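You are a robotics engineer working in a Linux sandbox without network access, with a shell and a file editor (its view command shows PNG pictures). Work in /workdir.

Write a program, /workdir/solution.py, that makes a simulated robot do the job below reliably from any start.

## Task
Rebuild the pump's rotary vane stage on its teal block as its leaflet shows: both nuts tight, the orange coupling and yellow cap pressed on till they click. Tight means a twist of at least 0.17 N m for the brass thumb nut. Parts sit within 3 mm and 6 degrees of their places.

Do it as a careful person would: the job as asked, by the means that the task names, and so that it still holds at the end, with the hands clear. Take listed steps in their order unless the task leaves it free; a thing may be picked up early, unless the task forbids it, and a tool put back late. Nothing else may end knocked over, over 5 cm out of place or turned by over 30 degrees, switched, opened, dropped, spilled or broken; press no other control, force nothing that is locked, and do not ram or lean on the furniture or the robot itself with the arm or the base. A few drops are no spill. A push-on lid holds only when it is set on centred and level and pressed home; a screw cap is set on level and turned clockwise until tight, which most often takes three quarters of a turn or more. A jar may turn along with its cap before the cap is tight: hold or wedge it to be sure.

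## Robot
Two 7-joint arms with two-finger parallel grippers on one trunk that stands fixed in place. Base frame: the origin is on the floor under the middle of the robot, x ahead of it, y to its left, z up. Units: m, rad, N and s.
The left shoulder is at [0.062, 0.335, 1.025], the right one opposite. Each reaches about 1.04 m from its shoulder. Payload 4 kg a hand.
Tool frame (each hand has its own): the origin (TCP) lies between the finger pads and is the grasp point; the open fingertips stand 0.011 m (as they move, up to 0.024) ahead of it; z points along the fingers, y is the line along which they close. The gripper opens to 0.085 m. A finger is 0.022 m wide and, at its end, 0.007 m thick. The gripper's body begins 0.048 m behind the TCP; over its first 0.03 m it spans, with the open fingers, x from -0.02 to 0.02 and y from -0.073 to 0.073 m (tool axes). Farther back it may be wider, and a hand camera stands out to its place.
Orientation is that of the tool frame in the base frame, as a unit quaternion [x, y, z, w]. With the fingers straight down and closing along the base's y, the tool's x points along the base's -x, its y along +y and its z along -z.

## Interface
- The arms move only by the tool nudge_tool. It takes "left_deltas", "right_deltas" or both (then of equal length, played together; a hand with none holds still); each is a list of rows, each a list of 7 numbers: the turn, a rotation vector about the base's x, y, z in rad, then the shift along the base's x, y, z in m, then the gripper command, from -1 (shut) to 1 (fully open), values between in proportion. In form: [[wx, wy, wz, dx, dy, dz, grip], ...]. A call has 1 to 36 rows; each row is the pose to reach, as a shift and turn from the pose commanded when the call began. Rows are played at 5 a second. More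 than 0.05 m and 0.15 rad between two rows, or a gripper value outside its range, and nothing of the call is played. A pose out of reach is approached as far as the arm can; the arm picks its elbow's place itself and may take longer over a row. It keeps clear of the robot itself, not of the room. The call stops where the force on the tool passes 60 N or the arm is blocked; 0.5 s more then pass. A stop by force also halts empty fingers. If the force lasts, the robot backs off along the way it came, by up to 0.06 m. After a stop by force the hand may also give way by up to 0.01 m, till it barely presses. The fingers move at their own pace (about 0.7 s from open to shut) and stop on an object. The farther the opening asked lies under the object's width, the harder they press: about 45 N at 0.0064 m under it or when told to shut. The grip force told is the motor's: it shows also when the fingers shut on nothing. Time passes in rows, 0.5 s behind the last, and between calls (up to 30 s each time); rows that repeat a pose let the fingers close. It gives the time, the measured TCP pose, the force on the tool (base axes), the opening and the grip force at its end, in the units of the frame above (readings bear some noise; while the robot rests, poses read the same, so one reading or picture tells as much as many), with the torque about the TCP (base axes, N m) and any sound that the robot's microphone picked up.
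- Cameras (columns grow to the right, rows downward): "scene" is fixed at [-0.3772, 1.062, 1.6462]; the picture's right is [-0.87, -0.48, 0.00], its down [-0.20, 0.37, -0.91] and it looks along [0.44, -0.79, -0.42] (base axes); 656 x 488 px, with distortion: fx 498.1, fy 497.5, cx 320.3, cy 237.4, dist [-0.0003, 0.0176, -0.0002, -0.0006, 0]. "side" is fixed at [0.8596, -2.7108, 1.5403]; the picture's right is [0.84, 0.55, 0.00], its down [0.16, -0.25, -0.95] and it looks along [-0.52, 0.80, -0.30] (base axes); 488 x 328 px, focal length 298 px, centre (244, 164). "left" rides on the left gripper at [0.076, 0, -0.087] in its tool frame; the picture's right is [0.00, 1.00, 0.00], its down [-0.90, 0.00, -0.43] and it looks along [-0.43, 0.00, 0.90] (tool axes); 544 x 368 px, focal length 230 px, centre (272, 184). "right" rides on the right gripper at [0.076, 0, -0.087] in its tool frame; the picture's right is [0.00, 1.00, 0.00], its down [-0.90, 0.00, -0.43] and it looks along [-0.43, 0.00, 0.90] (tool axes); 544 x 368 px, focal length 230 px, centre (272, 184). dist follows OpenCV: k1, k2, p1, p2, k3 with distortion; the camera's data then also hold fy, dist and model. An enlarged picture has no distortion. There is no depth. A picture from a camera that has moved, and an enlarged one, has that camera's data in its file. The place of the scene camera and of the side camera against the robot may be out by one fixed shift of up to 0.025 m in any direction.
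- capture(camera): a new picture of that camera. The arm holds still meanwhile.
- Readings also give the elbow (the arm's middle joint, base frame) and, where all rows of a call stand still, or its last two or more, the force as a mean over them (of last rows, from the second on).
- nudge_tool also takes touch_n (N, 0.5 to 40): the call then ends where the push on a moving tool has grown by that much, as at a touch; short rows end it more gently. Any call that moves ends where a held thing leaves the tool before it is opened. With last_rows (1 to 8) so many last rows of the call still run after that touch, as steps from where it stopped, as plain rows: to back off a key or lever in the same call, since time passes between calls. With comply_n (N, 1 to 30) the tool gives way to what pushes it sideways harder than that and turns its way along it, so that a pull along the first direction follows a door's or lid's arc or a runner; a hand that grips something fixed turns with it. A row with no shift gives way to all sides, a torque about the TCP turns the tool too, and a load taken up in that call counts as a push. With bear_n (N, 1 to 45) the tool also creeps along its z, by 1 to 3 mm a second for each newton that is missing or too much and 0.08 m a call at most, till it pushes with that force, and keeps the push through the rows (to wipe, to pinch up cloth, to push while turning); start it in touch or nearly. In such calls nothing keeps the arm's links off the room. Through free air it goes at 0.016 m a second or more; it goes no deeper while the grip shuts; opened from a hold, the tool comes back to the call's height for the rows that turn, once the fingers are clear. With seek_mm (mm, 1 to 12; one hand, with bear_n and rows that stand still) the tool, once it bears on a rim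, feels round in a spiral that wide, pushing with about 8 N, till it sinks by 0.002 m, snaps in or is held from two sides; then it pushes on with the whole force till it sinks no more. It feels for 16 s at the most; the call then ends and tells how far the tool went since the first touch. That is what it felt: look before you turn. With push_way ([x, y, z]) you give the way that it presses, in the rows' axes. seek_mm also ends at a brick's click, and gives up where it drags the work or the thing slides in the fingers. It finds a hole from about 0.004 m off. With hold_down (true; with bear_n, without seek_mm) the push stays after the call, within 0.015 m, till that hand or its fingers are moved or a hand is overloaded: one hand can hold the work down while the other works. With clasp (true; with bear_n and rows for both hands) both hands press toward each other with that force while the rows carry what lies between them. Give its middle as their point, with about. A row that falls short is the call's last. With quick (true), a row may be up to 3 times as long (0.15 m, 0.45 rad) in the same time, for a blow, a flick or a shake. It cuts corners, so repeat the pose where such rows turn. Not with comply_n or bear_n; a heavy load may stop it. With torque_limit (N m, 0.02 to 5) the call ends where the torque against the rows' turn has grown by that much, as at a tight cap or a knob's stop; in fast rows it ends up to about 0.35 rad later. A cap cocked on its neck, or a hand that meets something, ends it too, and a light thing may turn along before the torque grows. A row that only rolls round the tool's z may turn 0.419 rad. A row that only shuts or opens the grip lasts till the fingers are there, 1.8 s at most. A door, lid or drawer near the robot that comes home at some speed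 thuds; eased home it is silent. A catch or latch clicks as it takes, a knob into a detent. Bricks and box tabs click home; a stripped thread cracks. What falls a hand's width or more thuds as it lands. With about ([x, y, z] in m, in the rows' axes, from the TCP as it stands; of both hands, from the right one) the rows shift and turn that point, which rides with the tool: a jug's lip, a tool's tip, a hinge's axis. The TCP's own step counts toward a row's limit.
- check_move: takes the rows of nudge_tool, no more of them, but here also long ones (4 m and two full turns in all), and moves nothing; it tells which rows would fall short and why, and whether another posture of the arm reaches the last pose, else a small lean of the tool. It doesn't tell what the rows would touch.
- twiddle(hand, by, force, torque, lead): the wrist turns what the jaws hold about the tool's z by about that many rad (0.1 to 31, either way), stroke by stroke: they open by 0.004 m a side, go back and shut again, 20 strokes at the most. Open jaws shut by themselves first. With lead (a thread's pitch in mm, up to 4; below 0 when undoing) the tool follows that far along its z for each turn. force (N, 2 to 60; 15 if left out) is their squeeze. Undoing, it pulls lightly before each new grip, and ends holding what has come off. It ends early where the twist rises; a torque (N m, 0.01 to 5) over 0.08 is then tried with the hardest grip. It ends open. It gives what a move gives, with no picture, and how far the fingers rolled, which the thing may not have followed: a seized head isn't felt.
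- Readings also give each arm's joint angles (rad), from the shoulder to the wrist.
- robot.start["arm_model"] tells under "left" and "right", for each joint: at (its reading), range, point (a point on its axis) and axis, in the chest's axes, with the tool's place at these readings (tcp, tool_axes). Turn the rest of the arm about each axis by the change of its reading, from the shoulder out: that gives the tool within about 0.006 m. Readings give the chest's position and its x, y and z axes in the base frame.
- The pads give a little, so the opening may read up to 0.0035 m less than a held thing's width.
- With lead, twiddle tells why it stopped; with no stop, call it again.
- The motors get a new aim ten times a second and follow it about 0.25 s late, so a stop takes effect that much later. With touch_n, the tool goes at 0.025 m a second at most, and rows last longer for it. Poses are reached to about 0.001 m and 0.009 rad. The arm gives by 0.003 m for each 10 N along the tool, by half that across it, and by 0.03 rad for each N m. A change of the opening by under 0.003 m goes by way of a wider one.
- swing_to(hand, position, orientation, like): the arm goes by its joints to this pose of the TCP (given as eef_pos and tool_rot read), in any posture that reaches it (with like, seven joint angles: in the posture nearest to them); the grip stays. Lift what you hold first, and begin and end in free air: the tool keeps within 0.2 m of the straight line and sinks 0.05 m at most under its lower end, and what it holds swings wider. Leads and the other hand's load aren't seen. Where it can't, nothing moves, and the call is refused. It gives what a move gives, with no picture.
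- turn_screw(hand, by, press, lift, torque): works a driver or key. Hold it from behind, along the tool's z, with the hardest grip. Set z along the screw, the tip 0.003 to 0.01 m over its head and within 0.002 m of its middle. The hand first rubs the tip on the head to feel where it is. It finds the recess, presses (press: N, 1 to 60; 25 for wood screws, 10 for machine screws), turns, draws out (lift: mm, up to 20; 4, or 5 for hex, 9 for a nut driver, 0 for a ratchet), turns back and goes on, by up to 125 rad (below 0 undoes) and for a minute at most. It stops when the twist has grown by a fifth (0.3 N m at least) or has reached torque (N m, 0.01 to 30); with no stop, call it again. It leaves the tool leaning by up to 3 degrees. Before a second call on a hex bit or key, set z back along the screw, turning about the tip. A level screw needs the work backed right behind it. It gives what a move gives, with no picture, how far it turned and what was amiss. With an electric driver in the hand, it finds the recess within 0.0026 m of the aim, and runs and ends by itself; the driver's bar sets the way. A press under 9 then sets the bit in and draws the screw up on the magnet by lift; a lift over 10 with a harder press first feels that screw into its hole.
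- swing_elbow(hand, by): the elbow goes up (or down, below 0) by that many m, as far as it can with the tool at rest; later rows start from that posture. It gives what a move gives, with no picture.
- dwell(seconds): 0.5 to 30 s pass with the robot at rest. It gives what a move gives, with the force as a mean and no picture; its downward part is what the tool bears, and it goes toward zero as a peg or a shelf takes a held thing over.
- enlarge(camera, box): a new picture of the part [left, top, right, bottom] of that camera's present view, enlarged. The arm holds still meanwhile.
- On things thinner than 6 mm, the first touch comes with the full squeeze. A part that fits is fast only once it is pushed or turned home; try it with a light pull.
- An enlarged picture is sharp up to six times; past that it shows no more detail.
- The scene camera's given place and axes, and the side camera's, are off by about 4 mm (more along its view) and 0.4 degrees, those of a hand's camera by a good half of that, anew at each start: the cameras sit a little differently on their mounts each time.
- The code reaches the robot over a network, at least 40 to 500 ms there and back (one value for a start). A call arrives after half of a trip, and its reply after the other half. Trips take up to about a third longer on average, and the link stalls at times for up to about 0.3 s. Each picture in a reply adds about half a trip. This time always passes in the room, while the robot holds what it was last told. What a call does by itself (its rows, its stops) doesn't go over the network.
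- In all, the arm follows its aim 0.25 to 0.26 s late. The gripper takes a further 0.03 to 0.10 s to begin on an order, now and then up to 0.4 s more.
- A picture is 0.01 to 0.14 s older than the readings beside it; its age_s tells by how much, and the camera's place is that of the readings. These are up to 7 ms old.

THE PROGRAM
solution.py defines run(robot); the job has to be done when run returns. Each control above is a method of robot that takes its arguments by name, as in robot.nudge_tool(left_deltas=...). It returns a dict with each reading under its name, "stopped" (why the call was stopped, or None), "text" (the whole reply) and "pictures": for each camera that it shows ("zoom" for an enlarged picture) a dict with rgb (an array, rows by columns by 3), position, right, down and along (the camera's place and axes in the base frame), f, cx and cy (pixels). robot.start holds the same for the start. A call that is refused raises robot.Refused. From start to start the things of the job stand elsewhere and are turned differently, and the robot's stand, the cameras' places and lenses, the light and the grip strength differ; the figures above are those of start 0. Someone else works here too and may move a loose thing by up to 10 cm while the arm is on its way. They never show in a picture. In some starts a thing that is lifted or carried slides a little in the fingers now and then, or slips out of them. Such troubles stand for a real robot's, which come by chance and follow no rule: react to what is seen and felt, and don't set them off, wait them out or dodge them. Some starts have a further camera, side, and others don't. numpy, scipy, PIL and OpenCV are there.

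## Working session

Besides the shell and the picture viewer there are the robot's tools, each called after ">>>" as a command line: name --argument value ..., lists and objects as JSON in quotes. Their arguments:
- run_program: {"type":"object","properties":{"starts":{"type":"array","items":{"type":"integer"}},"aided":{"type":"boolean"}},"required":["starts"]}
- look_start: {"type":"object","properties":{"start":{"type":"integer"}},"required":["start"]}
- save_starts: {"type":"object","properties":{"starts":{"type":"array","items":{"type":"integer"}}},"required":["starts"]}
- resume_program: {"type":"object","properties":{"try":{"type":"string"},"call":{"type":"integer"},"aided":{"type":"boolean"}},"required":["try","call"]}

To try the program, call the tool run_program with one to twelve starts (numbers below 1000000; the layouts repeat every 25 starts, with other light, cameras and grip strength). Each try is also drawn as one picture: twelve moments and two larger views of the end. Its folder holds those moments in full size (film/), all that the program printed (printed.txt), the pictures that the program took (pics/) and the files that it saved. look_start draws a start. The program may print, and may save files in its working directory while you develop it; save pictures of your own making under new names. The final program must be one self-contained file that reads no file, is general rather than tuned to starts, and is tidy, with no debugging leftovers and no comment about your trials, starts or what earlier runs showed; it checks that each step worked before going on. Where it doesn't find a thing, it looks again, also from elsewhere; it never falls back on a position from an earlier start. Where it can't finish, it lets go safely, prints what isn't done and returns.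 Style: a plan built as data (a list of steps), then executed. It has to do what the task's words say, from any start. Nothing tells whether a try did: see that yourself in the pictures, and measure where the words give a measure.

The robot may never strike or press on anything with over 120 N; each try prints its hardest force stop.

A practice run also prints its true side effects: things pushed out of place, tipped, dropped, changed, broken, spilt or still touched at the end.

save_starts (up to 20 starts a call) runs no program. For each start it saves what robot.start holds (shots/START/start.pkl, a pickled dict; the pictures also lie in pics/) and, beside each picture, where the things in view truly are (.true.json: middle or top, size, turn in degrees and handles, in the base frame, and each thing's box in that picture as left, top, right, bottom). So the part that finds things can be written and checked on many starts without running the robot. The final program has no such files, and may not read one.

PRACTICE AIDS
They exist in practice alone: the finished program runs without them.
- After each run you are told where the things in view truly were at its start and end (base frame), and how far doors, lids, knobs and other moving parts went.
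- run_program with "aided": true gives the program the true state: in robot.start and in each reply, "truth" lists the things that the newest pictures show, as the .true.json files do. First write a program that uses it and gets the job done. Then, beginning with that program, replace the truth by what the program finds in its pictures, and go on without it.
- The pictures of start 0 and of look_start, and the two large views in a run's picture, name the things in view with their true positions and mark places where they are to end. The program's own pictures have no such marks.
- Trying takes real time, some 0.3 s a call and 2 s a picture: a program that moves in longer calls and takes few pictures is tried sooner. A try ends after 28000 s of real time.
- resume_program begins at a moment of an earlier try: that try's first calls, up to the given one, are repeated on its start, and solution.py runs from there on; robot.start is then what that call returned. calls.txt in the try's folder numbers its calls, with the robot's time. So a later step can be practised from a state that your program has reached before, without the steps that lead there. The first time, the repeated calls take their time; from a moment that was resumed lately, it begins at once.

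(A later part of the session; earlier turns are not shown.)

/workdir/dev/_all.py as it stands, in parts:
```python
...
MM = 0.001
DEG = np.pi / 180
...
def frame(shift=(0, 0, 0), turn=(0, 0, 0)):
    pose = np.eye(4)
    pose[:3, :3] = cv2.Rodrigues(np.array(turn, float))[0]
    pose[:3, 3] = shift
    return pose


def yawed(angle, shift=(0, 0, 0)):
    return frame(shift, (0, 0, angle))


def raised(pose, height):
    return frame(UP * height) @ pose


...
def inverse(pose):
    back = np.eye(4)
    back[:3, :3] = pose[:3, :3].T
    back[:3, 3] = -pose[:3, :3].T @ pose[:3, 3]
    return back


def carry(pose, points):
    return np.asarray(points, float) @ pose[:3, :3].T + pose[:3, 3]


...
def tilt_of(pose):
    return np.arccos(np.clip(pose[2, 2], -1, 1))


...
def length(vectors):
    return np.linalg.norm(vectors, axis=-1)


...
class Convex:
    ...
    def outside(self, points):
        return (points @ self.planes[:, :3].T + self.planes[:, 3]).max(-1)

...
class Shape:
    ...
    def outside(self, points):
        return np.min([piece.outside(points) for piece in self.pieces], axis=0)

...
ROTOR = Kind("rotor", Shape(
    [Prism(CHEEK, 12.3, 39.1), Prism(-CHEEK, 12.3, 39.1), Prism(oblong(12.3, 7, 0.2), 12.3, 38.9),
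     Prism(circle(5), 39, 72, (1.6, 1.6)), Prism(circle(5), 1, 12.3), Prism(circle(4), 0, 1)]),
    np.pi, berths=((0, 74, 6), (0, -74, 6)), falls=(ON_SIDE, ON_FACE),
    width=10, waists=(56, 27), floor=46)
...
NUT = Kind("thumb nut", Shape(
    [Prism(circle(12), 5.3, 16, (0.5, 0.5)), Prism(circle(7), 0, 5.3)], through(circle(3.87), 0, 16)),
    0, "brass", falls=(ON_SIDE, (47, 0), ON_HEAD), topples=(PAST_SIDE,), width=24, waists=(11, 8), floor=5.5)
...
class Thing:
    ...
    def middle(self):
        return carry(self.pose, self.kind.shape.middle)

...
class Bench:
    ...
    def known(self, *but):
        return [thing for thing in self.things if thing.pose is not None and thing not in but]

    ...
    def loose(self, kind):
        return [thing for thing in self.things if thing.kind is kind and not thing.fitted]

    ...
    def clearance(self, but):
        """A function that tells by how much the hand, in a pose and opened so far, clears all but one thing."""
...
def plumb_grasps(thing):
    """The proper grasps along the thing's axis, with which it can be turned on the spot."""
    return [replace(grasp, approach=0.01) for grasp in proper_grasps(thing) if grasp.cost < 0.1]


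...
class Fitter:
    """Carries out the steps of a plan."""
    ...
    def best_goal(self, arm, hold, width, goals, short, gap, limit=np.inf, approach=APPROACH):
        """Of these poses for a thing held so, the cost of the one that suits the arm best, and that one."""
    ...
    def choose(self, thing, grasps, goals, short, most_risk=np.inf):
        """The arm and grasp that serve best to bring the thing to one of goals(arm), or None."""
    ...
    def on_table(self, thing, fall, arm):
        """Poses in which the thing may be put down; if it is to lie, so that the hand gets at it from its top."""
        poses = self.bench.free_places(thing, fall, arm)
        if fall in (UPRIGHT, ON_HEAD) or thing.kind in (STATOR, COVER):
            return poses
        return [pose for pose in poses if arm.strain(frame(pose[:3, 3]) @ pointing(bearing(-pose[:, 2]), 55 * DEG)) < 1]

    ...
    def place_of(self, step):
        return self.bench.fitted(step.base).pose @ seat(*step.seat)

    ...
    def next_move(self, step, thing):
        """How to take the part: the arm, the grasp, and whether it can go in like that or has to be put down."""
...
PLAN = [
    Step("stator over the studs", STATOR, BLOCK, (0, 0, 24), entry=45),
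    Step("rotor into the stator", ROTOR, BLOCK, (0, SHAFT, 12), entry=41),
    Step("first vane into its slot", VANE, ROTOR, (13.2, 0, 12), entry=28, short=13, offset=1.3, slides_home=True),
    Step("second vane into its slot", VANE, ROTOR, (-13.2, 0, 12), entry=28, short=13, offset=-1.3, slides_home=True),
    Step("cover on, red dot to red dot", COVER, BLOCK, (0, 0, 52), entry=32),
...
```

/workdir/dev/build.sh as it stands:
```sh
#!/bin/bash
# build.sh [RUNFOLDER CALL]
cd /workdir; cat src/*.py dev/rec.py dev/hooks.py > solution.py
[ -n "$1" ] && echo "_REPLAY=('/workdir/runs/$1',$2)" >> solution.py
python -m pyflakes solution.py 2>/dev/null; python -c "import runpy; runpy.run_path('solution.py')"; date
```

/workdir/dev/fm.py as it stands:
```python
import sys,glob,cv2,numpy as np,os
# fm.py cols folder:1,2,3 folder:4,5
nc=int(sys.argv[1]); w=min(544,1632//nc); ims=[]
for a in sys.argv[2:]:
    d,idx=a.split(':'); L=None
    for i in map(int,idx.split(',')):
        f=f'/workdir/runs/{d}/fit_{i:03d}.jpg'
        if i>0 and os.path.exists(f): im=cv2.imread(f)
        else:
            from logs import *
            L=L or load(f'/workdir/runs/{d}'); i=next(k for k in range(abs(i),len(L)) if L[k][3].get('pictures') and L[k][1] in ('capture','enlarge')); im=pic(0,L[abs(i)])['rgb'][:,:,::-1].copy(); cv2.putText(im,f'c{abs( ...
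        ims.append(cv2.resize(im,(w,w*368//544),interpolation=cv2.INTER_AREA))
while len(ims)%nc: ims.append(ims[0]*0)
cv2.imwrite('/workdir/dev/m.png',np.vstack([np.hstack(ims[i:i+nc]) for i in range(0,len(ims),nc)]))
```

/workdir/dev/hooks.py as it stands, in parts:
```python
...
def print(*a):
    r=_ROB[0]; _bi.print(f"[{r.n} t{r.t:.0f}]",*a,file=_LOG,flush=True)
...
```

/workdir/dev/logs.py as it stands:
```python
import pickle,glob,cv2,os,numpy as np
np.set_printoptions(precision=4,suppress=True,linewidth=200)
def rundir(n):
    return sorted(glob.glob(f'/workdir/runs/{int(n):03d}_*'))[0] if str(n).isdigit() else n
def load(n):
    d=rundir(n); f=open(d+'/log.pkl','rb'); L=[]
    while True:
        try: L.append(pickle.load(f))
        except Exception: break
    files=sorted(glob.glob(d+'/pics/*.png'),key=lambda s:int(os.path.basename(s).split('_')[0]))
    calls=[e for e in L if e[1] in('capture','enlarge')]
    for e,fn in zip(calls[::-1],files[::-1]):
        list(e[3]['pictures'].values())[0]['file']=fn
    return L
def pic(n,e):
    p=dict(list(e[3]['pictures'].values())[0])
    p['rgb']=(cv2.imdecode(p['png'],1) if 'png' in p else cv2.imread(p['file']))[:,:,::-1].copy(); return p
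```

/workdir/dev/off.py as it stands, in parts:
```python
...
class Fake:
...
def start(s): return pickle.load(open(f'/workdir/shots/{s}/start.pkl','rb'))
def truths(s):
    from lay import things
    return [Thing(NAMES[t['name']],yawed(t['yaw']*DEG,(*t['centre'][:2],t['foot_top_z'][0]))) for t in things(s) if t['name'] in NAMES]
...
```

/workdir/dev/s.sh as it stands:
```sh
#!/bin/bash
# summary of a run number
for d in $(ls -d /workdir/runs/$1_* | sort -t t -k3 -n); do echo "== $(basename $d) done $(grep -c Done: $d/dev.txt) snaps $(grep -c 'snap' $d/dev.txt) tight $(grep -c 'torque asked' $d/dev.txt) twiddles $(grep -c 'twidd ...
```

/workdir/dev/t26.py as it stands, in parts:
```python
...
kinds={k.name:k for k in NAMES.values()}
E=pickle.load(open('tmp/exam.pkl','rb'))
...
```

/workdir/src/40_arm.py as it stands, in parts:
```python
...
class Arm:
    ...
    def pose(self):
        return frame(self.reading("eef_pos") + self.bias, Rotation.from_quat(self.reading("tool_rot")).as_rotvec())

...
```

```bash
cd /workdir/dev && cat > t35.py <<'E'
# planning under noise, with displaced parts
from off import *
import time
rng=np.random.default_rng(int(sys.argv[1])); t0=time.time(); N=0
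while time.time()-t0<float(sys.argv[2]):
  for s in rng.permutation(25):
    if time.time()-t0>float(sys.argv[2]): break
    f=Fitter(Fake(start(s)),PLAN); b=f.bench; d=np.r_[rng.uniform(-.005,.005,2),rng.uniform(-.002,.002)]; b.table=0.74+d[2]; T=truths(s); out=[]
    for t in b.things:
        m=[u for u in T if u.kind is t.kind]
        if m: t.pose=frame(d)@m[0].pose; T.remove(m[0]); b.ground.append(t.middle[:2])
    for st in PLAN:
        t=b.loose(st.kind)[0]
        if t.pose is not None:
            if not st.kind.berths:
                for k in range(20):
                    g=Thing(t.kind,frame(yawed(rng.uniform(0,6.3))[:3,0]*rng.uniform(0.04,0.1))@t.pose@yawed(rng.uniform(-.5,.5)))
                    if all(o.outside(g.cloud).min()>0.01 and g.outside(o.cloud).min()>0.01 for o in b.known(t)): t.pose=g.pose; break
            for k in range(4):
                m=f.next_move(st,t)
                if m is None: out.append(f'{st.kind.name} FAIL{k} {t.middle}'); break
                arm,g,fl=m
                if fl: break
                fl,t.pose=next((fl,p) for fl in t.kind.landings if (p:=f.best_goal(arm,inverse(g.tool),g.width,f.on_table(t,fl,arm),0.002,b.clearance(t))[1]) is not None)
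            else: out.append(f'{st.kind.name} LOOP')
        place=f.place_of(st)
        if st.kind in (NUT,ROTOR):
            t.pose=raised(place,st.short*MM)
            if f.choose(t,plumb_grasps(t),lambda a:[place],st.short*MM) is None: out.append(st.words+' no plumb')
        t.pose=place; t.fitted=True
    N+=1
    if out: print(s,d,*out,flush=True)
print(N)
E
(python3 t35.py 1 200 > tmp/a.txt & python3 t35.py 2 200 > tmp/b.txt; wait); cat tmp/a.txt tmp/b.txt
```

```text
91
90
```

```bash
cd /workdir/dev && cat t26.py t27.py; ls -lt tmp | head -12; cp -r ../src ../old/src_v9; (nohup python3 t26.py glare > tmp/glare.txt 2>&1 &) ; cd ..; bash dev/build.sh
```

```text
from off import *
from multiprocessing import Pool
cv2.setNumThreads(1)
np.set_printoptions(precision=1,suppress=True,linewidth=200)
kinds={k.name:k for k in NAMES.values()}
E=pickle.load(open('tmp/exam.pkl','rb'))
def setup(i):
    run,n,name,line,mount,width,table,things,pics=E[i]
    a=PicArm(); a.mount=mount; a.width=width
    views=[View(p|{'rgb':cv2.imdecode(p['png'],1)[:,:,::-1]},a) for p in pics]
    b=Bench.__new__(Bench); b.things=[Thing(kinds[k],p,f,l) for k,p,f,l in things]; b.block,b.stand=b.things[:2]; b.table=table; b.mirages=[]
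    t=min((t for t in b.things if t.kind.name==name and t.pose is not None),key=lambda t:length(views[0].project(t.middle)-views[0].size/2))
    return a,b,t,views
def one(i):
    a,b,t,views=setup(i); it=iter(views); a.close_up=lambda *x: next(it)
    b.nearest_arms=lambda p:[a]; b.calibrate=lambda x:None; b.tour=lambda *x:[a,a]
    b.examine(t)
    return t.pose,[0,0] if t.pose is None else [likeness(t,v,b.known(t)) for v in views]
if __name__=='__main__':
    sel=[i for i,e in enumerate(E) if len(sys.argv)<3 or e[2] in sys.argv[2:]]
    R=dict(zip(sel,Pool(2).map(one,sel,1))); pickle.dump(R,open(f'tmp/ex_{sys.argv[1]}.pkl','wb'))
    for k in kinds:
        q=[np.mean(R[i][1]) for i in R if E[i][2]==k]
        if q: print(k,len(q),f'{np.mean(q):.3f}',[int(100*x) for x in sorted(q)[:14]])
from t26 import *
# show: tag, indices | worst
tag=sys.argv[1]; R=pickle.load(open(f'tmp/ex_{tag}.pkl','rb'))
if sys.argv[2]=='worst':
    seen=set(); sel=[]
    for i in sorted(R,key=lambda i:np.mean(R[i][1])):
        if (E[i][0],E[i][2]) not in seen: seen.add((E[i][0],E[i][2])); sel.append(i)
    sel=sel[int(sys.argv[3]):int(sys.argv[4])]
else: sel=[int(x) for x in sys.argv[2:]]
ims=[]
for i in sel:
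    a,b,t,views=setup(i)
    if R[i][0] is not None: t.pose=R[i][0]
    im=overlay(views[0],[t])[:,88:456].copy(); cv2.putText(im,f'{i} {E[i][2]} {np.mean(R[i][1]):.2f}',(5,25),0,0.8,(255,0,255),2); ims.append(cv2.resize(im,(270,270),interpolation=cv2.INTER_AREA))
montage(ims,6)
total 819416
-rw-r--r-- 1 agent agent         3 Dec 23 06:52 b.txt
-rw-r--r-- 1 agent agent         3 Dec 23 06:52 a.txt
-rw-r--r-- 1 agent agent    387734 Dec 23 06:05 survey_fit.pkl
-rw-r--r-- 1 agent agent 635934069 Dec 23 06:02 survey.pkl
-rw-r--r-- 1 agent agent      3584 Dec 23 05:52 vx.npy
-rw-r--r-- 1 agent agent      3654 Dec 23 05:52 vrows.pkl
-rw-r--r-- 1 agent agent      7348 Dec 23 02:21 ex_b.pkl
-rw-r--r-- 1 agent agent     51245 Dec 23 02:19 ex_a.pkl
-rw-r--r-- 1 agent agent  99853862 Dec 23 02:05 exam.pkl
-rw-r--r-- 1 agent agent 102784932 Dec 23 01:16 vanes.pkl
-rw-r--r-- 1 agent agent      2468 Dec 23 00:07 f.txt
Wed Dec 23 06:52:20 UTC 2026
```

>>> run_program --starts '[2100,2150,1010,2003,2009,1014,1020,1035]'

```text
start 2100: the program ran to its end; ended at 910 s after 386 calls; force stops 0; side effects: none; picture: runs/044_start2100/film.png
truly, at the start (base frame, m): pump block middle [0.709, 0.118, 0.775], turned -139.0 degrees; pump stator middle [0.578, 0.249, 0.754], turned 57.0 degrees; slotted rotor middle [0.792, 0.043, 0.782], turned -39.0 degrees; pump vane middle [0.73, -0.034, 0.771], turned -39.0 degrees; pump vane middle [0.76, 0.003, 0.771], turned -39.0 degrees; stator cover middle [0.416, 0.201, 0.75], turned -74.0 degrees; inlet strainer middle [0.456, 0.323, 0.752], turned 111.0 degrees; exhaust poppet middle [0.699, -0.072, 0.757], turned -39.0 degrees; brass thumb nut middle [0.757, 0.298, 0.748], turned 121.0 degrees; brass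 thumb nut middle [0.67, 0.315, 0.748], turned 58.0 degrees; drive coupling middle [0.586, -0.052, 0.75], turned 88.0 degrees; exhaust cap middle [0.521, 0.07, 0.755], turned -154.0 degrees
truly, at the end (base frame, m): pump block middle [0.709, 0.118, 0.775], turned -139.0 degrees; pump stator middle [0.709, 0.118, 0.778], turned 41.0 degrees; slotted rotor middle [0.711, 0.116, 0.788], turned 42.0 degrees; pump vane middle [0.721, 0.125, 0.777], turned 43.0 degrees; stator cover middle [0.71, 0.118, 0.802], turned -139.0 degrees; exhaust poppet middle [0.642, 0.059, 0.776], turned -19.0 degrees; brass thumb nut middle [0.673, 0.086, 0.808], turned 132.0 degrees; brass thumb nut middle [0.745, 0.149, 0.808], turned 50.0 degrees; drive coupling middle [0.711, 0.116, 0.824], turned 54.0 degrees; exhaust cap middle [0.642, 0.058, 0.779], turned -143.0 degrees

start 2150: the program ran to its end; ended at 1510 s after 558 calls; force stops 0; side effects: none; picture: runs/044_start2150/film.png
truly, at the start (base frame, m): pump block middle [0.709, 0.118, 0.775], turned -139.0 degrees; pump stator middle [0.578, 0.249, 0.754], turned 57.0 degrees; slotted rotor middle [0.792, 0.043, 0.782], turned -39.0 degrees; pump vane middle [0.73, -0.034, 0.771], turned -39.0 degrees; pump vane middle [0.76, 0.003, 0.771], turned -39.0 degrees; stator cover middle [0.416, 0.201, 0.75], turned -74.0 degrees; inlet strainer middle [0.456, 0.323, 0.752], turned 111.0 degrees; exhaust poppet middle [0.699, -0.072, 0.757], turned -39.0 degrees; brass thumb nut middle [0.757, 0.298, 0.748], turned 121.0 degrees; brass thumb nut middle [0.67, 0.315, 0.748], turned 58.0 degrees; drive coupling middle [0.586, -0.052, 0.75], turned 88.0 degrees; exhaust cap middle [0.521, 0.07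, 0.755], turned -154.0 degrees
truly, at the end (base frame, m): pump block middle [0.709, 0.118, 0.775], turned -139.0 degrees; pump stator middle [0.71, 0.118, 0.778], turned 41.0 degrees; stator cover middle [0.71, 0.118, 0.802], turned -139.0 degrees; inlet strainer middle [0.777, 0.178, 0.76], turned -28.0 degrees; brass thumb nut middle [0.673, 0.086, 0.808], turned 48.0 degrees; brass thumb nut middle [0.745, 0.15, 0.808], turned 8.0 degrees; drive coupling middle [0.711, 0.116, 0.823], turned 100.0 degrees; exhaust cap middle [0.642, 0.058, 0.779], turned -157.0 degrees

start 1010: the program ran to its end; ended at 981 s after 438 calls; force stops 0; side effects: none; picture: runs/044_start1010/film.png
truly, at the start (base frame, m): pump block middle [0.636, 0.174, 0.775], turned -16.0 degrees; pump stator middle [0.556, 0.339, 0.754], turned -144.0 degrees; slotted rotor middle [0.803, 0.0, 0.782], turned -66.0 degrees; pump vane middle [0.712, -0.04, 0.771], turned -66.0 degrees; stator cover middle [0.543, 0.001, 0.75], turned 139.0 degrees; inlet strainer middle [0.589, -0.13, 0.752], turned 38.0 degrees; exhaust poppet middle [0.667, -0.059, 0.757], turned -66.0 degrees; brass thumb nut middle [0.485, 0.151, 0.748], turned -110.0 degrees; brass thumb nut middle [0.448, 0.065, 0.748], turned -94.0 degrees; drive coupling middle [0.841, 0.133, 0.75], turned 110.0 degrees; exhaust cap middle [0.582, 0.054, 0.755], turned 52.0 degrees; rotor stand middle [0.735, -0.03, 0.753], turned -66.0 degrees; funnel lid middle [0.803, -0.244, 0.753], turned -45.0 degrees; funnel cup middle [0.838, -0.131, 0.774], turned -45.0 degrees
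truly, at the end (base frame, m): pump block middle [0.636, 0.174, 0.775], turned -16.0 degrees; pump stator middle [0.636, 0.173, 0.778], turned -16.0 degrees; slotted rotor middle [0.637, 0.176, 0.788], turned -17.0 degrees; stator cover middle [0.636, 0.174, 0.802], turned -16.0 degrees; inlet strainer middle [0.55, 0.198, 0.76], turned 126.0 degrees; exhaust poppet middle [0.722, 0.149, 0.776], turned -32.0 degrees; brass thumb nut middle [0.682, 0.16, 0.808], turned -93.0 degrees; brass thumb nut middle [0.59, 0.187, 0.808], turned 144.0 degrees; exhaust cap middle [0.723, 0.149, 0.779], turned -25.0 degrees; door lever middle [0.609, 0.837, 1.021], turned to -0.0 degrees (shut 0.0, open 40.0)
truly, parts that move: door lever turns from 0 (shut) to 40 (open) degrees: -0 at the start, -0 to -0 on the way, -0 at the end

start 2003: the program ran to its end; ended at 790 s after 321 calls; force stops 0; side effects: none; picture: runs/044_start2003/film.png
truly, at the start (base frame, m): pump block middle [0.604, 0.221, 0.775], turned -45.0 degrees; pump stator middle [0.495, 0.394, 0.754], turned 150.0 degrees; slotted rotor middle [0.793, 0.127, 0.782], turned -58.0 degrees; pump vane middle [0.709, 0.074, 0.771], turned -58.0 degrees; pump vane middle [0.749, 0.099, 0.771], turned -58.0 degrees; stator cover middle [0.347, 0.216, 0.75], turned 54.0 degrees; inlet strainer middle [0.41, 0.364, 0.752], turned 141.0 degrees; exhaust poppet middle [0.668, 0.048, 0.757], turned -58.0 degrees; brass thumb nut middle [0.533, 0.109, 0.748], turned -106.0 degrees; brass thumb nut middle [0.433, 0.141, 0.748], turned 60.0 degrees; drive coupling middle [0.713, 0.305, 0.75], turned 10.0 degrees; exhaust cap middle [0.479, 0.206, 0.755], turned -49.0 degrees; rotor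 stand middle [0.73, 0.087, 0.753], turned -58.0 degrees; funnel lid middle [0.767, -0.138, 0.753], turned -45.0 degrees; funnel cup middle [0.803, -0.025, 0.774], turned -45.0 degrees; rotary vane stage leaflet middle [0.866, 0.385, 0.873], turned -51.0 degrees
truly, at the end (base frame, m): pump block middle [0.604, 0.221, 0.775], turned -45.0 degrees; pump stator middle [0.604, 0.222, 0.778], turned 135.0 degrees; stator cover middle [0.603, 0.221, 0.802], turned -45.0 degrees; inlet strainer middle [0.539, 0.285, 0.76], turned 156.0 degrees; brass thumb nut middle [0.638, 0.187, 0.808], turned -119.0 degrees; brass thumb nut middle [0.57, 0.255, 0.808], turned 51.0 degrees; drive coupling middle [0.606, 0.223, 0.824], turned 25.0 degrees; exhaust cap middle [0.667, 0.158, 0.779], turned -19.0 degrees

start 2009: the program ran to its end; ended at 802 s after 351 calls; force stops 0; side effects: none; picture: runs/044_start2009/film.png
truly, at the start (base frame, m): pump block middle [0.578, 0.085, 0.775], turned 138.0 degrees; pump stator middle [0.591, 0.219, 0.754], turned 133.0 degrees; slotted rotor middle [0.756, -0.093, 0.782], turned -76.0 degrees; pump vane middle [0.66, -0.118, 0.771], turned -76.0 degrees; pump vane middle [0.706, -0.106, 0.771], turned -76.0 degrees; stator cover middle [0.377, 0.081, 0.75], turned 88.0 degrees; inlet strainer middle [0.661, 0.132, 0.752], turned 12.0 degrees; exhaust poppet middle [0.613, -0.13, 0.757], turned -76.0 degrees; brass thumb nut middle [0.488, -0.026, 0.748], turned -103.0 degrees; brass thumb nut middle [0.755, 0.112, 0.748], turned -93.0 degrees; drive coupling middle [0.477, -0.09, 0.75], turned 90.0 degrees; exhaust cap middle [0.719, 0.064, 0.755], turned 39.0 degrees; rotary vane stage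 leaflet middle [0.8, 0.306, 0.873], turned -43.0 degrees; rotor stand middle [0.684, -0.111, 0.753], turned -76.0 degrees
truly, at the end (base frame, m): pump block middle [0.578, 0.085, 0.775], turned 138.0 degrees; pump stator middle [0.578, 0.085, 0.778], turned 138.0 degrees; slotted rotor middle [0.576, 0.083, 0.788], turned -40.0 degrees; pump vane middle [0.567, 0.091, 0.777], turned 139.0 degrees; pump vane middle [0.586, 0.074, 0.777], turned -42.0 degrees; stator cover middle [0.578, 0.085, 0.802], turned 138.0 degrees; exhaust poppet middle [0.511, 0.145, 0.776], turned -86.0 degrees; brass thumb nut middle [0.543, 0.117, 0.808], turned -129.0 degrees; brass thumb nut middle [0.614, 0.053, 0.808], turned -121.0 degrees; drive coupling middle [0.576, 0.083, 0.824], turned 108.0 degrees; exhaust cap middle [0.511, 0.145, 0.779], turned 73.0 degrees; door lever middle [0.573, 0.801, 1.021], turned to -0.0 degrees (shut 0.0, open 40.0)
truly, parts that move: door lever turns from 0 (shut) to 40 (open) degrees: -0 at the start, -0 to -0 on the way, -0 at the end

start 1014: the program ran to its end; ended at 1091 s after 404 calls; force stops 0; side effects: none; picture: runs/044_start1014/film.png
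truly, at the start (base frame, m): pump block middle [0.59, -0.216, 0.775], turned 87.0 degrees; pump stator middle [0.633, -0.022, 0.754], turned -5.0 degrees; slotted rotor middle [0.659, -0.444, 0.782], turned -93.0 degrees; pump vane middle [0.561, -0.44, 0.771], turned -93.0 degrees; pump vane middle [0.608, -0.442, 0.771], turned -93.0 degrees; stator cover middle [0.406, -0.177, 0.75], turned 166.0 degrees; inlet strainer middle [0.34, -0.276, 0.752], turned -165.0 degrees; exhaust poppet middle [0.512, -0.437, 0.757], turned -93.0 degrees; brass thumb nut middle [0.49, -0.303, 0.748], turned 109.0 degrees; drive coupling middle [0.424, -0.348, 0.75], turned -113.0 degrees; exhaust cap middle [0.663, -0.362, 0.755], turned -83.0 degrees; funnel cup middle [0.5, -0.535, 0.774], turned -90.0 degrees; funnel lid middle [0.395, -0.59, 0.753], turned -90.0 degrees; rubber bung middle [0.47, -0.625, 0.751], turned -90.0 degrees; rotor stand middle [0.586, -0.441, 0.753], turned -93.0 degrees; side-arm flask middle [0.591, -0.603, 0.792], turned 60.0 degrees
truly, at the end (base frame, m): pump block middle [0.59, -0.216, 0.775], turned 87.0 degrees; pump stator middle [0.59, -0.216, 0.778], turned 87.0 degrees; slotted rotor middle [0.588, -0.216, 0.788], turned -95.0 degrees; pump vane middle [0.589, -0.202, 0.777], turned 85.0 degrees; pump vane middle [0.587, -0.229, 0.777], turned 85.0 degrees; stator cover middle [0.59, -0.216, 0.802], turned 87.0 degrees; inlet strainer middle [0.585, -0.306, 0.76], turned 101.0 degrees; exhaust poppet middle [0.596, -0.126, 0.776], turned -34.0 degrees; brass thumb nut middle [0.588, -0.264, 0.808], turned 116.0 degrees; brass thumb nut middle [0.593, -0.168, 0.808], turned 78.0 degrees; drive coupling middle [0.588, -0.216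, 0.823], turned -103.0 degrees; exhaust cap middle [0.596, -0.126, 0.779], turned 139.0 degrees; funnel lid middle [0.395, -0.59, 0.753], turned -90.0 degrees; funnel cup middle [0.5, -0.535, 0.774], turned -90.0 degrees; rubber bung middle [0.47, -0.625, 0.751], turned -90.0 degrees; side-arm flask middle [0.591, -0.603, 0.792], turned 60.0 degrees

start 1020: the program ran to its end; ended at 1247 s after 493 calls; force stops 0; side effects: none; picture: runs/044_start1020/film.png
truly, at the start (base frame, m): pump block middle [0.578, 0.095, 0.775], turned -43.0 degrees; pump stator middle [0.524, 0.31, 0.754], turned -27.0 degrees; slotted rotor middle [0.766, 0.018, 0.782], turned -36.0 degrees; pump vane middle [0.708, -0.063, 0.771], turned -36.0 degrees; pump vane middle [0.736, -0.024, 0.771], turned -36.0 degrees; stator cover middle [0.329, 0.109, 0.75], turned -12.0 degrees; inlet strainer middle [0.6, 0.219, 0.752], turned -63.0 degrees; exhaust poppet middle [0.679, -0.102, 0.757], turned -36.0 degrees; brass thumb nut middle [0.476, 0.007, 0.748], turned 4.0 degrees; brass thumb nut middle [0.551, 0.009, 0.748], turned 152.0 degrees; drive coupling middle [0.67, 0.199, 0.75], turned 101.0 degrees; exhaust cap middle [0.42, 0.06, 0.755], turned -122.0 degrees; rotary vane stage leaflet middle [0.798, 0.316, 0.873], turned -48.0 degrees; funnel cup middle [0.767, -0.131, 0.774], turned -45.0 degrees; funnel lid middle [0.732, -0.244, 0.753], turned -45.0 degrees; rotor stand middle [0.723, -0.042, 0.753], turned -36.0 degrees
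truly, at the end (base frame, m): pump block middle [0.578, 0.095, 0.775], turned -43.0 degrees; pump stator middle [0.578, 0.095, 0.778], turned -43.0 degrees; slotted rotor middle [0.58, 0.096, 0.788], turned -42.0 degrees; stator cover middle [0.578, 0.095, 0.802], turned -43.0 degrees; inlet strainer middle [0.513, 0.156, 0.76], turned -75.0 degrees; exhaust poppet middle [0.644, 0.033, 0.776], turned -57.0 degrees; brass thumb nut middle [0.543, 0.128, 0.808], turned -33.0 degrees; brass thumb nut middle [0.613, 0.062, 0.808], turned -159.0 degrees; drive coupling middle [0.58, 0.096, 0.823], turned 103.0 degrees; exhaust cap middle [0.643, 0.033, 0.779], turned -105.0 degrees

start 1035: the program ran to its end; ended at 748 s after 323 calls; force stops 0; side effects: none; picture: runs/044_start1035/film.png
truly, at the start (base frame, m): pump block middle [0.636, 0.174, 0.775], turned -16.0 degrees; pump stator middle [0.556, 0.339, 0.754], turned -144.0 degrees; slotted rotor middle [0.803, 0.0, 0.782], turned -66.0 degrees; pump vane middle [0.712, -0.04, 0.771], turned -66.0 degrees; pump vane middle [0.755, -0.021, 0.771], turned -66.0 degrees; stator cover middle [0.543, 0.001, 0.75], turned 139.0 degrees; inlet strainer middle [0.589, -0.13, 0.752], turned 38.0 degrees; exhaust poppet middle [0.667, -0.059, 0.757], turned -66.0 degrees; brass thumb nut middle [0.485, 0.151, 0.748], turned -110.0 degrees; brass thumb nut middle [0.448, 0.065, 0.748], turned -94.0 degrees; drive coupling middle [0.841, 0.133, 0.75], turned 110.0 degrees; exhaust cap middle [0.582, 0.054, 0.755], turned 52.0 degrees; rotor stand middle [0.735, -0.03, 0.753], turned -66.0 degrees; rotary vane stage leaflet middle [0.873, 0.323, 0.873], turned -42.0 degrees
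truly, at the end (base frame, m): pump block middle [0.636, 0.174, 0.775], turned -16.0 degrees; pump stator middle [0.636, 0.174, 0.778], turned 164.0 degrees; slotted rotor middle [0.637, 0.176, 0.788], turned -16.0 degrees; stator cover middle [0.636, 0.173, 0.802], turned -16.0 degrees; inlet strainer middle [0.549, 0.199, 0.76], turned 142.0 degrees; brass thumb nut middle [0.682, 0.161, 0.808], turned -78.0 degrees; brass thumb nut middle [0.59, 0.187, 0.808], turned -106.0 degrees; exhaust cap middle [0.723, 0.149, 0.779], turned 80.0 degrees; door lever middle [0.609, 0.837, 1.021], turned to -0.0 degrees (shut 0.0, open 40.0)
truly, parts that move: door lever turns from 0 (shut) to 40 (open) degrees: -0 at the start, -0 to -0 on the way, -0 at the end
```

```bash
cd /workdir && bash dev/s.sh 044 | cut -c1-200; cat dev/tmp/glare.txt; cd dev; python3 - <<'E'
from t26 import *
A=pickle.load(open('tmp/ex_a.pkl','rb'))|pickle.load(open('tmp/ex_b.pkl','rb')); G=pickle.load(open('tmp/ex_glare.pkl','rb')); n=0
for i in G:
    a,g=A[i][0],G[i][0]
    if (a is None)!=(g is None) or a is not None and (abs(tilt_of(a)-tilt_of(g))>10*DEG or length(carry(a,kinds[E[i][2]].shape.middle)-carry(g,kinds[E[i][2]].shape.middle))>0.003):
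        print(i,E[i][0],E[i][2],[None if p is None else round(tilt_of(p)/DEG) for p in (a,g)],np.mean(A[i][1]).round(2),np.mean(G[i][1]).round(2))
print(len(G))
E
```

```text
== 044_start1010 done 11 snaps 2 tight 2 twiddles 22 seeks 0 [438 t981] END cpu 85.979
[64 t102] SETDOWN stator [645. 45. 740.23] yaw 60.0 tilt 0.0
[236 t516] the nut binds before it is down; it is turned back
[240 t522] the nut binds before it is down; it is turned back
[244 t529] the nut binds before it is down; it is turned back
[248 t536] the nut binds before it is down; it is turned back
[252 t542] the nut binds before it is down; it is turned back
[256 t549] the nut binds before it is down; it is turned back
[260 t556] the nut binds before it is down; it is turned back
[264 t562] the nut binds before it is down; it is turned back
[277 t576] the thumb nut does not show on its place
[296 t606] EXAMINE thumb nut [579.62 174.97 775.35] yaw -127.9 tilt 90.0
[312 t639] SETDOWN thumb nut [495. 105. 740.23] yaw -120.0 tilt 0.0
== 044_start1014 done 11 snaps 2 tight 2 twiddles 6 seeks 0 [404 t1091] END cpu 123.1
[75 t147] the rotor has slipped out of the fingers
[95 t175] EXAMINE rotor [658.14 -445.03 745.73] yaw 81.5 tilt 0.0
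[128 t260] the vane has slipped out of the fingers
[150 t297] EXAMINE vane [565.84 -340.79 740.27] yaw 161.8 tilt 1.6
[233 t450] the thumb nut has slipped out of the fingers
[247 t482] EXAMINE thumb nut [674.59 -213.56 740.17] yaw -0.2 tilt 0.0
== 044_start1020 done 11 snaps 2 tight 2 twiddles 22 seeks 3 [493 t1246] END cpu 107.8
[212 t399] the nut binds before it is down; it is turned back
[216 t406] the nut binds before it is down; it is turned back
[220 t414] the nut binds before it is down; it is turned back
[224 t422] the nut binds before it is down; it is turned back
[228 t430] the nut binds before it is down; it is turned back
[232 t437] the nut binds before it is down; it is turned back
[236 t445] the nut binds before it is down; it is turned back
[240 t453] the nut binds before it is down; it is turned back
[253 t470] the thumb nut does not show on its place
[275 t509] EXAMINE thumb nut [636.16 73.19 777.58] yaw -178.3 tilt 180.0
[295 t556] EXAMINE thumb nut [542.01 254.5 756.61] yaw 151.7 tilt 180.0
[295 t556] SETDOWN thumb nut [542.01 254.5 756.61] yaw 151.7 tilt 180.0
[307 t585] HOLD False [-1.76 0.05 2.41] [0.02 0.1 0.] q=0.68 0.0239
[316 t608] EXAMINE thumb nut [528.81 247.44 752.64] yaw 90.7 tilt 90.2
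[316 t608] SETDOWN thumb nut [528.81 247.44 752.64] yaw 90.7 tilt 90.2
[332 t650] SETDOWN thumb nut [525. 240. 740.61] yaw -90.0 tilt 0.0
== 044_start1035 done 11 snaps 2 tight 2 twiddles 6 seeks 0 [323 t748] END cpu 66.505
== 044_start2003 done 11 snaps 2 tight 2 twiddles 6 seeks 0 [321 t790] END cpu 60.686
== 044_start2009 done 11 snaps 2 tight 2 twiddles 6 seeks 1 [351 t802] END cpu 66.073
== 044_start2100 done 11 snaps 2 tight 2 twiddles 6 seeks 2 [386 t910] END cpu 75.893
[1 t8] UNWIND left [2.15 -0.78 1.27 1.63 0.74 1.74 2.3] [-0.53 0.08 0.09 1.75 -0.01 1.31 0.01] None
[87 t134] HOLD False [-0.02 0.02 0.09] [-1.78 0.21 3.92] q=0.78 0.0101
[139 t230] SETDOWN vane [510. 135. 739.87] yaw 150.0 tilt 0.0
== 044_start2150 done 11 snaps 2 tight 2 twiddles 6 seeks 3 [558 t1509] END cpu 384.6
[1 t8] UNWIND left [2.16 -0.74 1.27 1.58 0.72 1.77 2.33] [-0.57 0.09 0.05 1.74 -0.01 1.32 0.01] None
[97 t176] the rotor stopped 4 mm short
[99 t178] HOLD False [0.83 0.02 0.58] [2.12 0.26 -3.08] q=0.71 0.0101
[111 t211] the rotor stopped 3 mm short
[124 t246] the rotor stopped 2 mm short
[125 t249] the rotor does not go in
[128 t256] HOLD False [-1.33 0.39 2.71] [-0.2 0.4 -0.66] q=0.88 0.0101
[133 t270] SETDOWN rotor [525. 315. 739.81] yaw 120.0 tilt 0.0
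[143 t287] the rotor has slipped out of the fingers
[187 t550] EXAMINE rotor [525.77 314.32 739.81] yaw 117.4 tilt 0.0
[198 t592] HOLD False [-1.7 0.13 6.74] [-0.19 -0.21 1.71] q=0.81 0.0096
[248 t679] SETDOWN vane [555. 135. 739.81] yaw 120.0 tilt 0.0
[257 t692] the vane has slipped out of the fingers
[273 t721] EXAMINE vane [555.56 136.98 739.87] yaw 118.8 tilt 0.7
[330 t814] the thumb nut has slipped out of the fingers
[347 t842] EXAMINE thumb nut [757.81 296.84 739.81] yaw 0.2 tilt 0.0
[471 t1365] EXAMINE strainer [456.16 322.95 739.81] yaw -0.5 tilt 0.0
stator 43 0.747 [0, 0, 0, 0, 0, 0, 0, 0, 71, 83, 85, 86, 86, 86]
rotor 11 0.765 [60, 61, 65, 71, 72, 81, 82, 83, 84, 88, 89]
vane 43 0.786 [38, 41, 42, 50, 55, 63, 65, 68, 72, 73, 73, 73, 75, 76]
cover 13 0.927 [73, 90, 91, 91, 91, 92, 94, 94, 96, 96, 97, 97, 97]
strainer 33 0.752 [37, 46, 48, 57, 57, 58, 64, 68, 71, 71, 72, 72, 75, 76]
poppet 18 0.810 [33, 45, 55, 70, 75, 79, 83, 84, 85, 85, 85, 87, 90, 98]
thumb nut 50 0.759 [43, 45, 46, 46, 48, 53, 54, 58, 63, 63, 65, 66, 68, 70]
coupling 15 0.799 [52, 64, 66, 70, 74, 75, 78, 81, 81, 85, 89, 90, 94, 96]
cap 10 0.842 [56, 70, 74, 84, 85, 86, 93, 95, 96, 98]
rotor stand 5 0.995 [98, 99, 99, 100, 100]
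99 020_start18 stator [70, None] 0.26 0.0
241
```

```bash
cd /workdir && awk -F'[][ ]' '$2>=208 && $2<=246' runs/044_start1010/dev.txt | cut -c1-330; echo;  awk -F'[][ ]' '$2>=186 && $2<=218' runs/044_start1020/dev.txt | cut -c1-330
```

```text
[209 t426]     CALL twiddle  ['fingers rolled: 15.708', 'strokes: 6'] [681.6  160.26 830.33] [ 0.5 -0.2 -0.2]
[212 t466]     CALL twiddle  ['fingers rolled: 5.62', 'strokes: 4', 'stopped: the twist at the wrist rose to the torque asked for'] [681.4  160.26 829.83] [-0.1 -0.3  0.3]
[215 t469]       fit block [ 0.24 -0.61  0.  ] [0.   0.   0.08] q=0.90 z=740.2
[216 t469]   INSPECT thumb nut [-0.04  0.23 -0.38] yaw -0.0 tilt 0.1 q=0.85
[216 t469] Done: first nut on and tight
[216 t469]   CHOOSE thumb nut ('left', 'twist -41 lean 0') 0.3s
[218 t473]       fit thumb nut [0.19 0.18 0.  ] [0. 0. 0.] q=0.90 z=740.2
[219 t478]       feel 5 True [2.23 0.91 0.32] [-0.1  0.7  0.3]
[220 t478]       fit thumb nut [-0.05  0.04  0.  ] [0. 0. 0.] q=0.92 z=740.2
[221 t479]       feel 5 True [1.92 0.59 0.75] [-0.3 -0.4 -0.1]
[222 t480]       feel 5 True [0.82 1.29 0.5 ] [-0.9 -0.2  0.5]
[224 t482]       fit thumb nut [1.18 0.49 0.  ] [0. 0. 0.] q=0.92 z=740.2
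[224 t482]   TAKEN thumb nut 0.0237 [ 0.62 -0.93 -0.65] yaw -0.2 tilt 0.2
[225 t483]       feel 12 True [1.63 1.74 0.65] [-0.1  0.3  0.3]
[227 t487]     HOLD True [-0.06  0.03  0.15] [-0.02  0.1   0.  ] q=0.94 0.0237
[228 t487]       fit block [-0.1   0.49  0.  ] [ 0.    0.   -0.06] q=0.93 z=740.2
[230 t489]       fit block [ 0.04 -0.12  0.  ] [0. 0. 0.] q=0.93 z=740.2
[233 t492]     HOLD True [-0.06  0.02  0.08] [-0.03 -0.    0.  ] q=0.93 0.023
[235 t494]       feel 5 False [0.67 0.   2.07] [ 0.5  1.1 -0.6]
[236 t516]     CALL twiddle  ['fingers rolled: 3.316', 'strokes: 2', 'stopped: the grip shut on nothing'] [586.27 183.37 835.84] [-0.9  0.5 -0.4]
[236 t516]   the nut binds before it is down; it is turned back
[237 t518]     CALL twiddle  ['fingers rolled: 0.0', 'strokes: 0', 'stopped: the jaws are shut, and hold nothing'] [586.17 183.47 835.84] [-0.2 -0.2  0. ]
[240 t522]     CALL twiddle  ['fingers rolled: 0.0', 'strokes: 0', 'stopped: the jaws are shut, and hold nothing'] [590.27 186.77 837.84] [-0.2  0.4 -0.6]
[240 t522]   the nut binds before it is down; it is turned back
[241 t524]     CALL twiddle  ['fingers rolled: 0.0', 'strokes: 0', 'stopped: the jaws are shut, and hold nothing'] [590.27 186.77 837.84] [0.9 0.  0.6]
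[244 t529]     CALL twiddle  ['fingers rolled: 0.0', 'strokes: 0', 'stopped: the jaws are shut, and hold nothing'] [589.47 186.07 838.74] [-0.2  0.2  0.2]
[244 t529]   the nut binds before it is down; it is turned back
[245 t531]     CALL twiddle  ['fingers rolled: 0.0', 'strokes: 0', 'stopped: the jaws are shut, and hold nothing'] [589.47 186.07 838.74] [-0.1  0.4  0.2]

[186 t335]     CALL nudge_tool 10 ['the right tool went since the first touch: [-0.0014, -0.0011, -0.0159]', 'stopped in row 2 (right hand): it sank and bears again, or is held from two sides; the commanded pose is now the measured one'] [580.65  96.1  825.35] [-0.4  0.4 -1.1]
[189 t338]       fit block [ 0.34 -0.06  0.  ] [ 0.    0.   -0.01] q=0.94 z=740.6
[190 t338]   INSPECT cover [ 0.38 -0.16 -0.41] yaw 0.0 tilt 0.2 q=0.98
[190 t338] Done: cover on, red dot to red dot
[190 t338]   CHOOSE thumb nut ('left', 'twist 3 lean 0') 0.4s
[194 t352]       fit thumb nut [-0.42 -0.41  0.  ] [0. 0. 0.] q=0.89 z=739.8
[196 t354]       fit thumb nut [-0.03 -0.14  0.  ] [0. 0. 0.] q=0.96 z=739.8
[198 t358]       feel 5 True [ 0.04 -1.99 -1.75] [ 1.3 -0.2  0.3]
[200 t359]       fit thumb nut [-1.04 -1.87  0.  ] [0. 0. 0.] q=0.91 z=739.8
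[200 t359]   TAKEN thumb nut 0.0241 [-1.23  0.13  1.77] yaw 0.2 tilt 0.1
[201 t362]       feel 12 True [ 0.15 -2.23 -0.58] [-0.2 -0.1 -1.8]
[203 t366]     HOLD True [-0.07 -0.02  0.14] [-0.    0.09 -0.  ] q=0.89 0.0241
[204 t366]       fit block [-0.64  0.39  0.  ] [0.   0.   0.28] q=0.95 z=740.6
[206 t369]       fit block [-0.2  -0.38  0.  ] [0.   0.   0.04] q=0.97 z=740.6
[209 t372]     HOLD True [-0.09 -0.05  0.16] [ 0.06  0.05 -0.  ] q=0.90 0.0241
[211 t377]       feel 5 False [-0.22  0.02 -0.03] [ 0.1 -0.9 -1.3]
[212 t399]     CALL twiddle  ['fingers rolled: 3.665', 'strokes: 2', 'stopped: the grip shut on nothing'] [617.46  63.52 833.26] [-0.3 -0.1  0.5]
[212 t399]   the nut binds before it is down; it is turned back
[213 t401]     CALL twiddle  ['fingers rolled: 0.0', 'strokes: 0', 'stopped: the jaws are shut, and hold nothing'] [617.46  63.52 833.26] [ 0.  -0.3  0.2]
[216 t406]     CALL twiddle  ['fingers rolled: 0.0', 'strokes: 0', 'stopped: the jaws are shut, and hold nothing'] [614.46  62.02 836.76] [-0.6 -0.1  0.3]
[216 t406]   the nut binds before it is down; it is turned back
[217 t409]     CALL twiddle  ['fingers rolled: 0.0', 'strokes: 0', 'stopped: the jaws are shut, and hold nothing'] [614.46  62.12 836.76] [-0.3  0.3 -0.6]
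```

```bash
cd /workdir && cat dev/tr.py; python3 dev/tr.py 044_start1010 230 237 | cut -c1-260; python3 dev/tr.py 044_start1020 206 213 | cut -c1-260; python3 dev/fm.py 3 044_start1010:230,233,-270 044_start1020:206,209,-246; grep -l "shut on nothing" runs/*/dev.txt; grep -c "binds" runs/*/dev.txt | grep -v ":0"
```

```text
import sys; from logs import *
import numpy as np
np.set_printoptions(precision=3,suppress=True,linewidth=200)
L=load('/workdir/runs/'+sys.argv[1]); a,b=int(sys.argv[2]),int(sys.argv[3])
for n,name,kw,r in L[a:b+1]:
    side='left' if 'left_deltas' in kw or kw.get('hand')=='left' or kw.get('camera')=='left' else 'right'
    if name in('capture','enlarge'): continue
    rows=kw.get(side+'_deltas',[[0]*7])
    print(n,name[:5],side[0],len(rows),np.array(rows[-1]),'->',np.array(r[side+'_eef_pos']),'J',np.round(r[side+'_joint angles'],2),'F',np.round(r[side+'_contact_force']),'w',r[side+'_width'],(r['stopped'] or '')[:40])
231 nudge l 1 [-0.002  0.002  0.002  0.001  0.001 -0.008 -1.   ] -> [0.59  0.184 0.849] J [ 0.29  0.76  0.04  1.4  -0.03  1.    0.04] F [-0. -0. -0.] w 0.023 
232 nudge l 1 [-0.    -0.001 -0.001 -0.     0.001 -0.005 -1.   ] -> [0.589 0.185 0.844] J [ 0.29  0.76  0.04  1.41 -0.03  0.98  0.04] F [ 1. -0. -0.] w 0.023 
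234 nudge l 1 [ 0.    -0.001 -0.001  0.     0.    -0.002 -1.   ] -> [0.59  0.186 0.842] J [ 0.29  0.76  0.04  1.4  -0.04  0.98  0.04] F [-0.  0. -1.] w 0.023 
235 nudge l 2 [-0.    -0.001 -0.001 -0.     0.    -0.006 -1.   ] -> [0.59  0.187 0.838] J [ 0.28  0.77  0.04  1.41 -0.03  0.97  0.04] F [ 0.  1. -1.] w 0.023 stopped in row 2 (left hand): the force 
236 twidd l 1 [0 0 0 0 0 0 0] -> [0.587 0.183 0.836] J [ 0.26  0.77 -0.02  1.42  0.02  0.96  0.18] F [-1.  0. -0.] w 0.0 the grip shut on nothing
237 twidd l 1 [0 0 0 0 0 0 0] -> [0.587 0.183 0.836] J [ 0.26  0.77 -0.02  1.42  0.02  0.96  0.18] F [-0. -0.  0.] w 0.0 the jaws are shut, and hold nothing
207 nudge l 1 [ 0.001 -0.001  0.001 -0.001 -0.    -0.007 -1.   ] -> [0.615 0.062 0.847] J [ 0.42  0.91 -0.07  1.09  0.05  1.16 -0.51] F [ 0.  0. -0.] w 0.0241 
208 nudge l 1 [-0.    -0.001  0.    -0.    -0.    -0.005 -1.   ] -> [0.614 0.063 0.842] J [ 0.42  0.91 -0.07  1.1   0.05  1.14 -0.51] F [ 0.  0. -1.] w 0.0241 
210 nudge l 1 [-0.    -0.     0.     0.    -0.    -0.002 -1.   ] -> [0.615 0.062 0.84 ] J [ 0.42  0.92 -0.06  1.09  0.05  1.14 -0.51] F [-1. -1.  0.] w 0.0241 
211 nudge l 2 [-0.001 -0.001  0.    -0.    -0.    -0.006 -1.   ] -> [0.615 0.062 0.834] J [ 0.42  0.92 -0.07  1.1   0.05  1.12 -0.51] F [ 0. -1. -1.] w 0.0241 stopped in row 2 (left hand): the force 
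212 twidd l 1 [0 0 0 0 0 0 0] -> [0.617 0.063 0.834] J [ 0.38  0.93 -0.14  1.09  0.12  1.13 -0.03] F [-0. -0.  0.] w 0.0 the grip shut on nothing
213 twidd l 1 [0 0 0 0 0 0 0] -> [0.617 0.063 0.834] J [ 0.38  0.93 -0.14  1.09  0.12  1.13 -0.03] F [ 0. -0.  0.] w 0.0 the jaws are shut, and hold nothing
runs/044_start1010/dev.txt
runs/044_start1020/dev.txt
runs/044_start1010/dev.txt:8
runs/044_start1020/dev.txt:8
```

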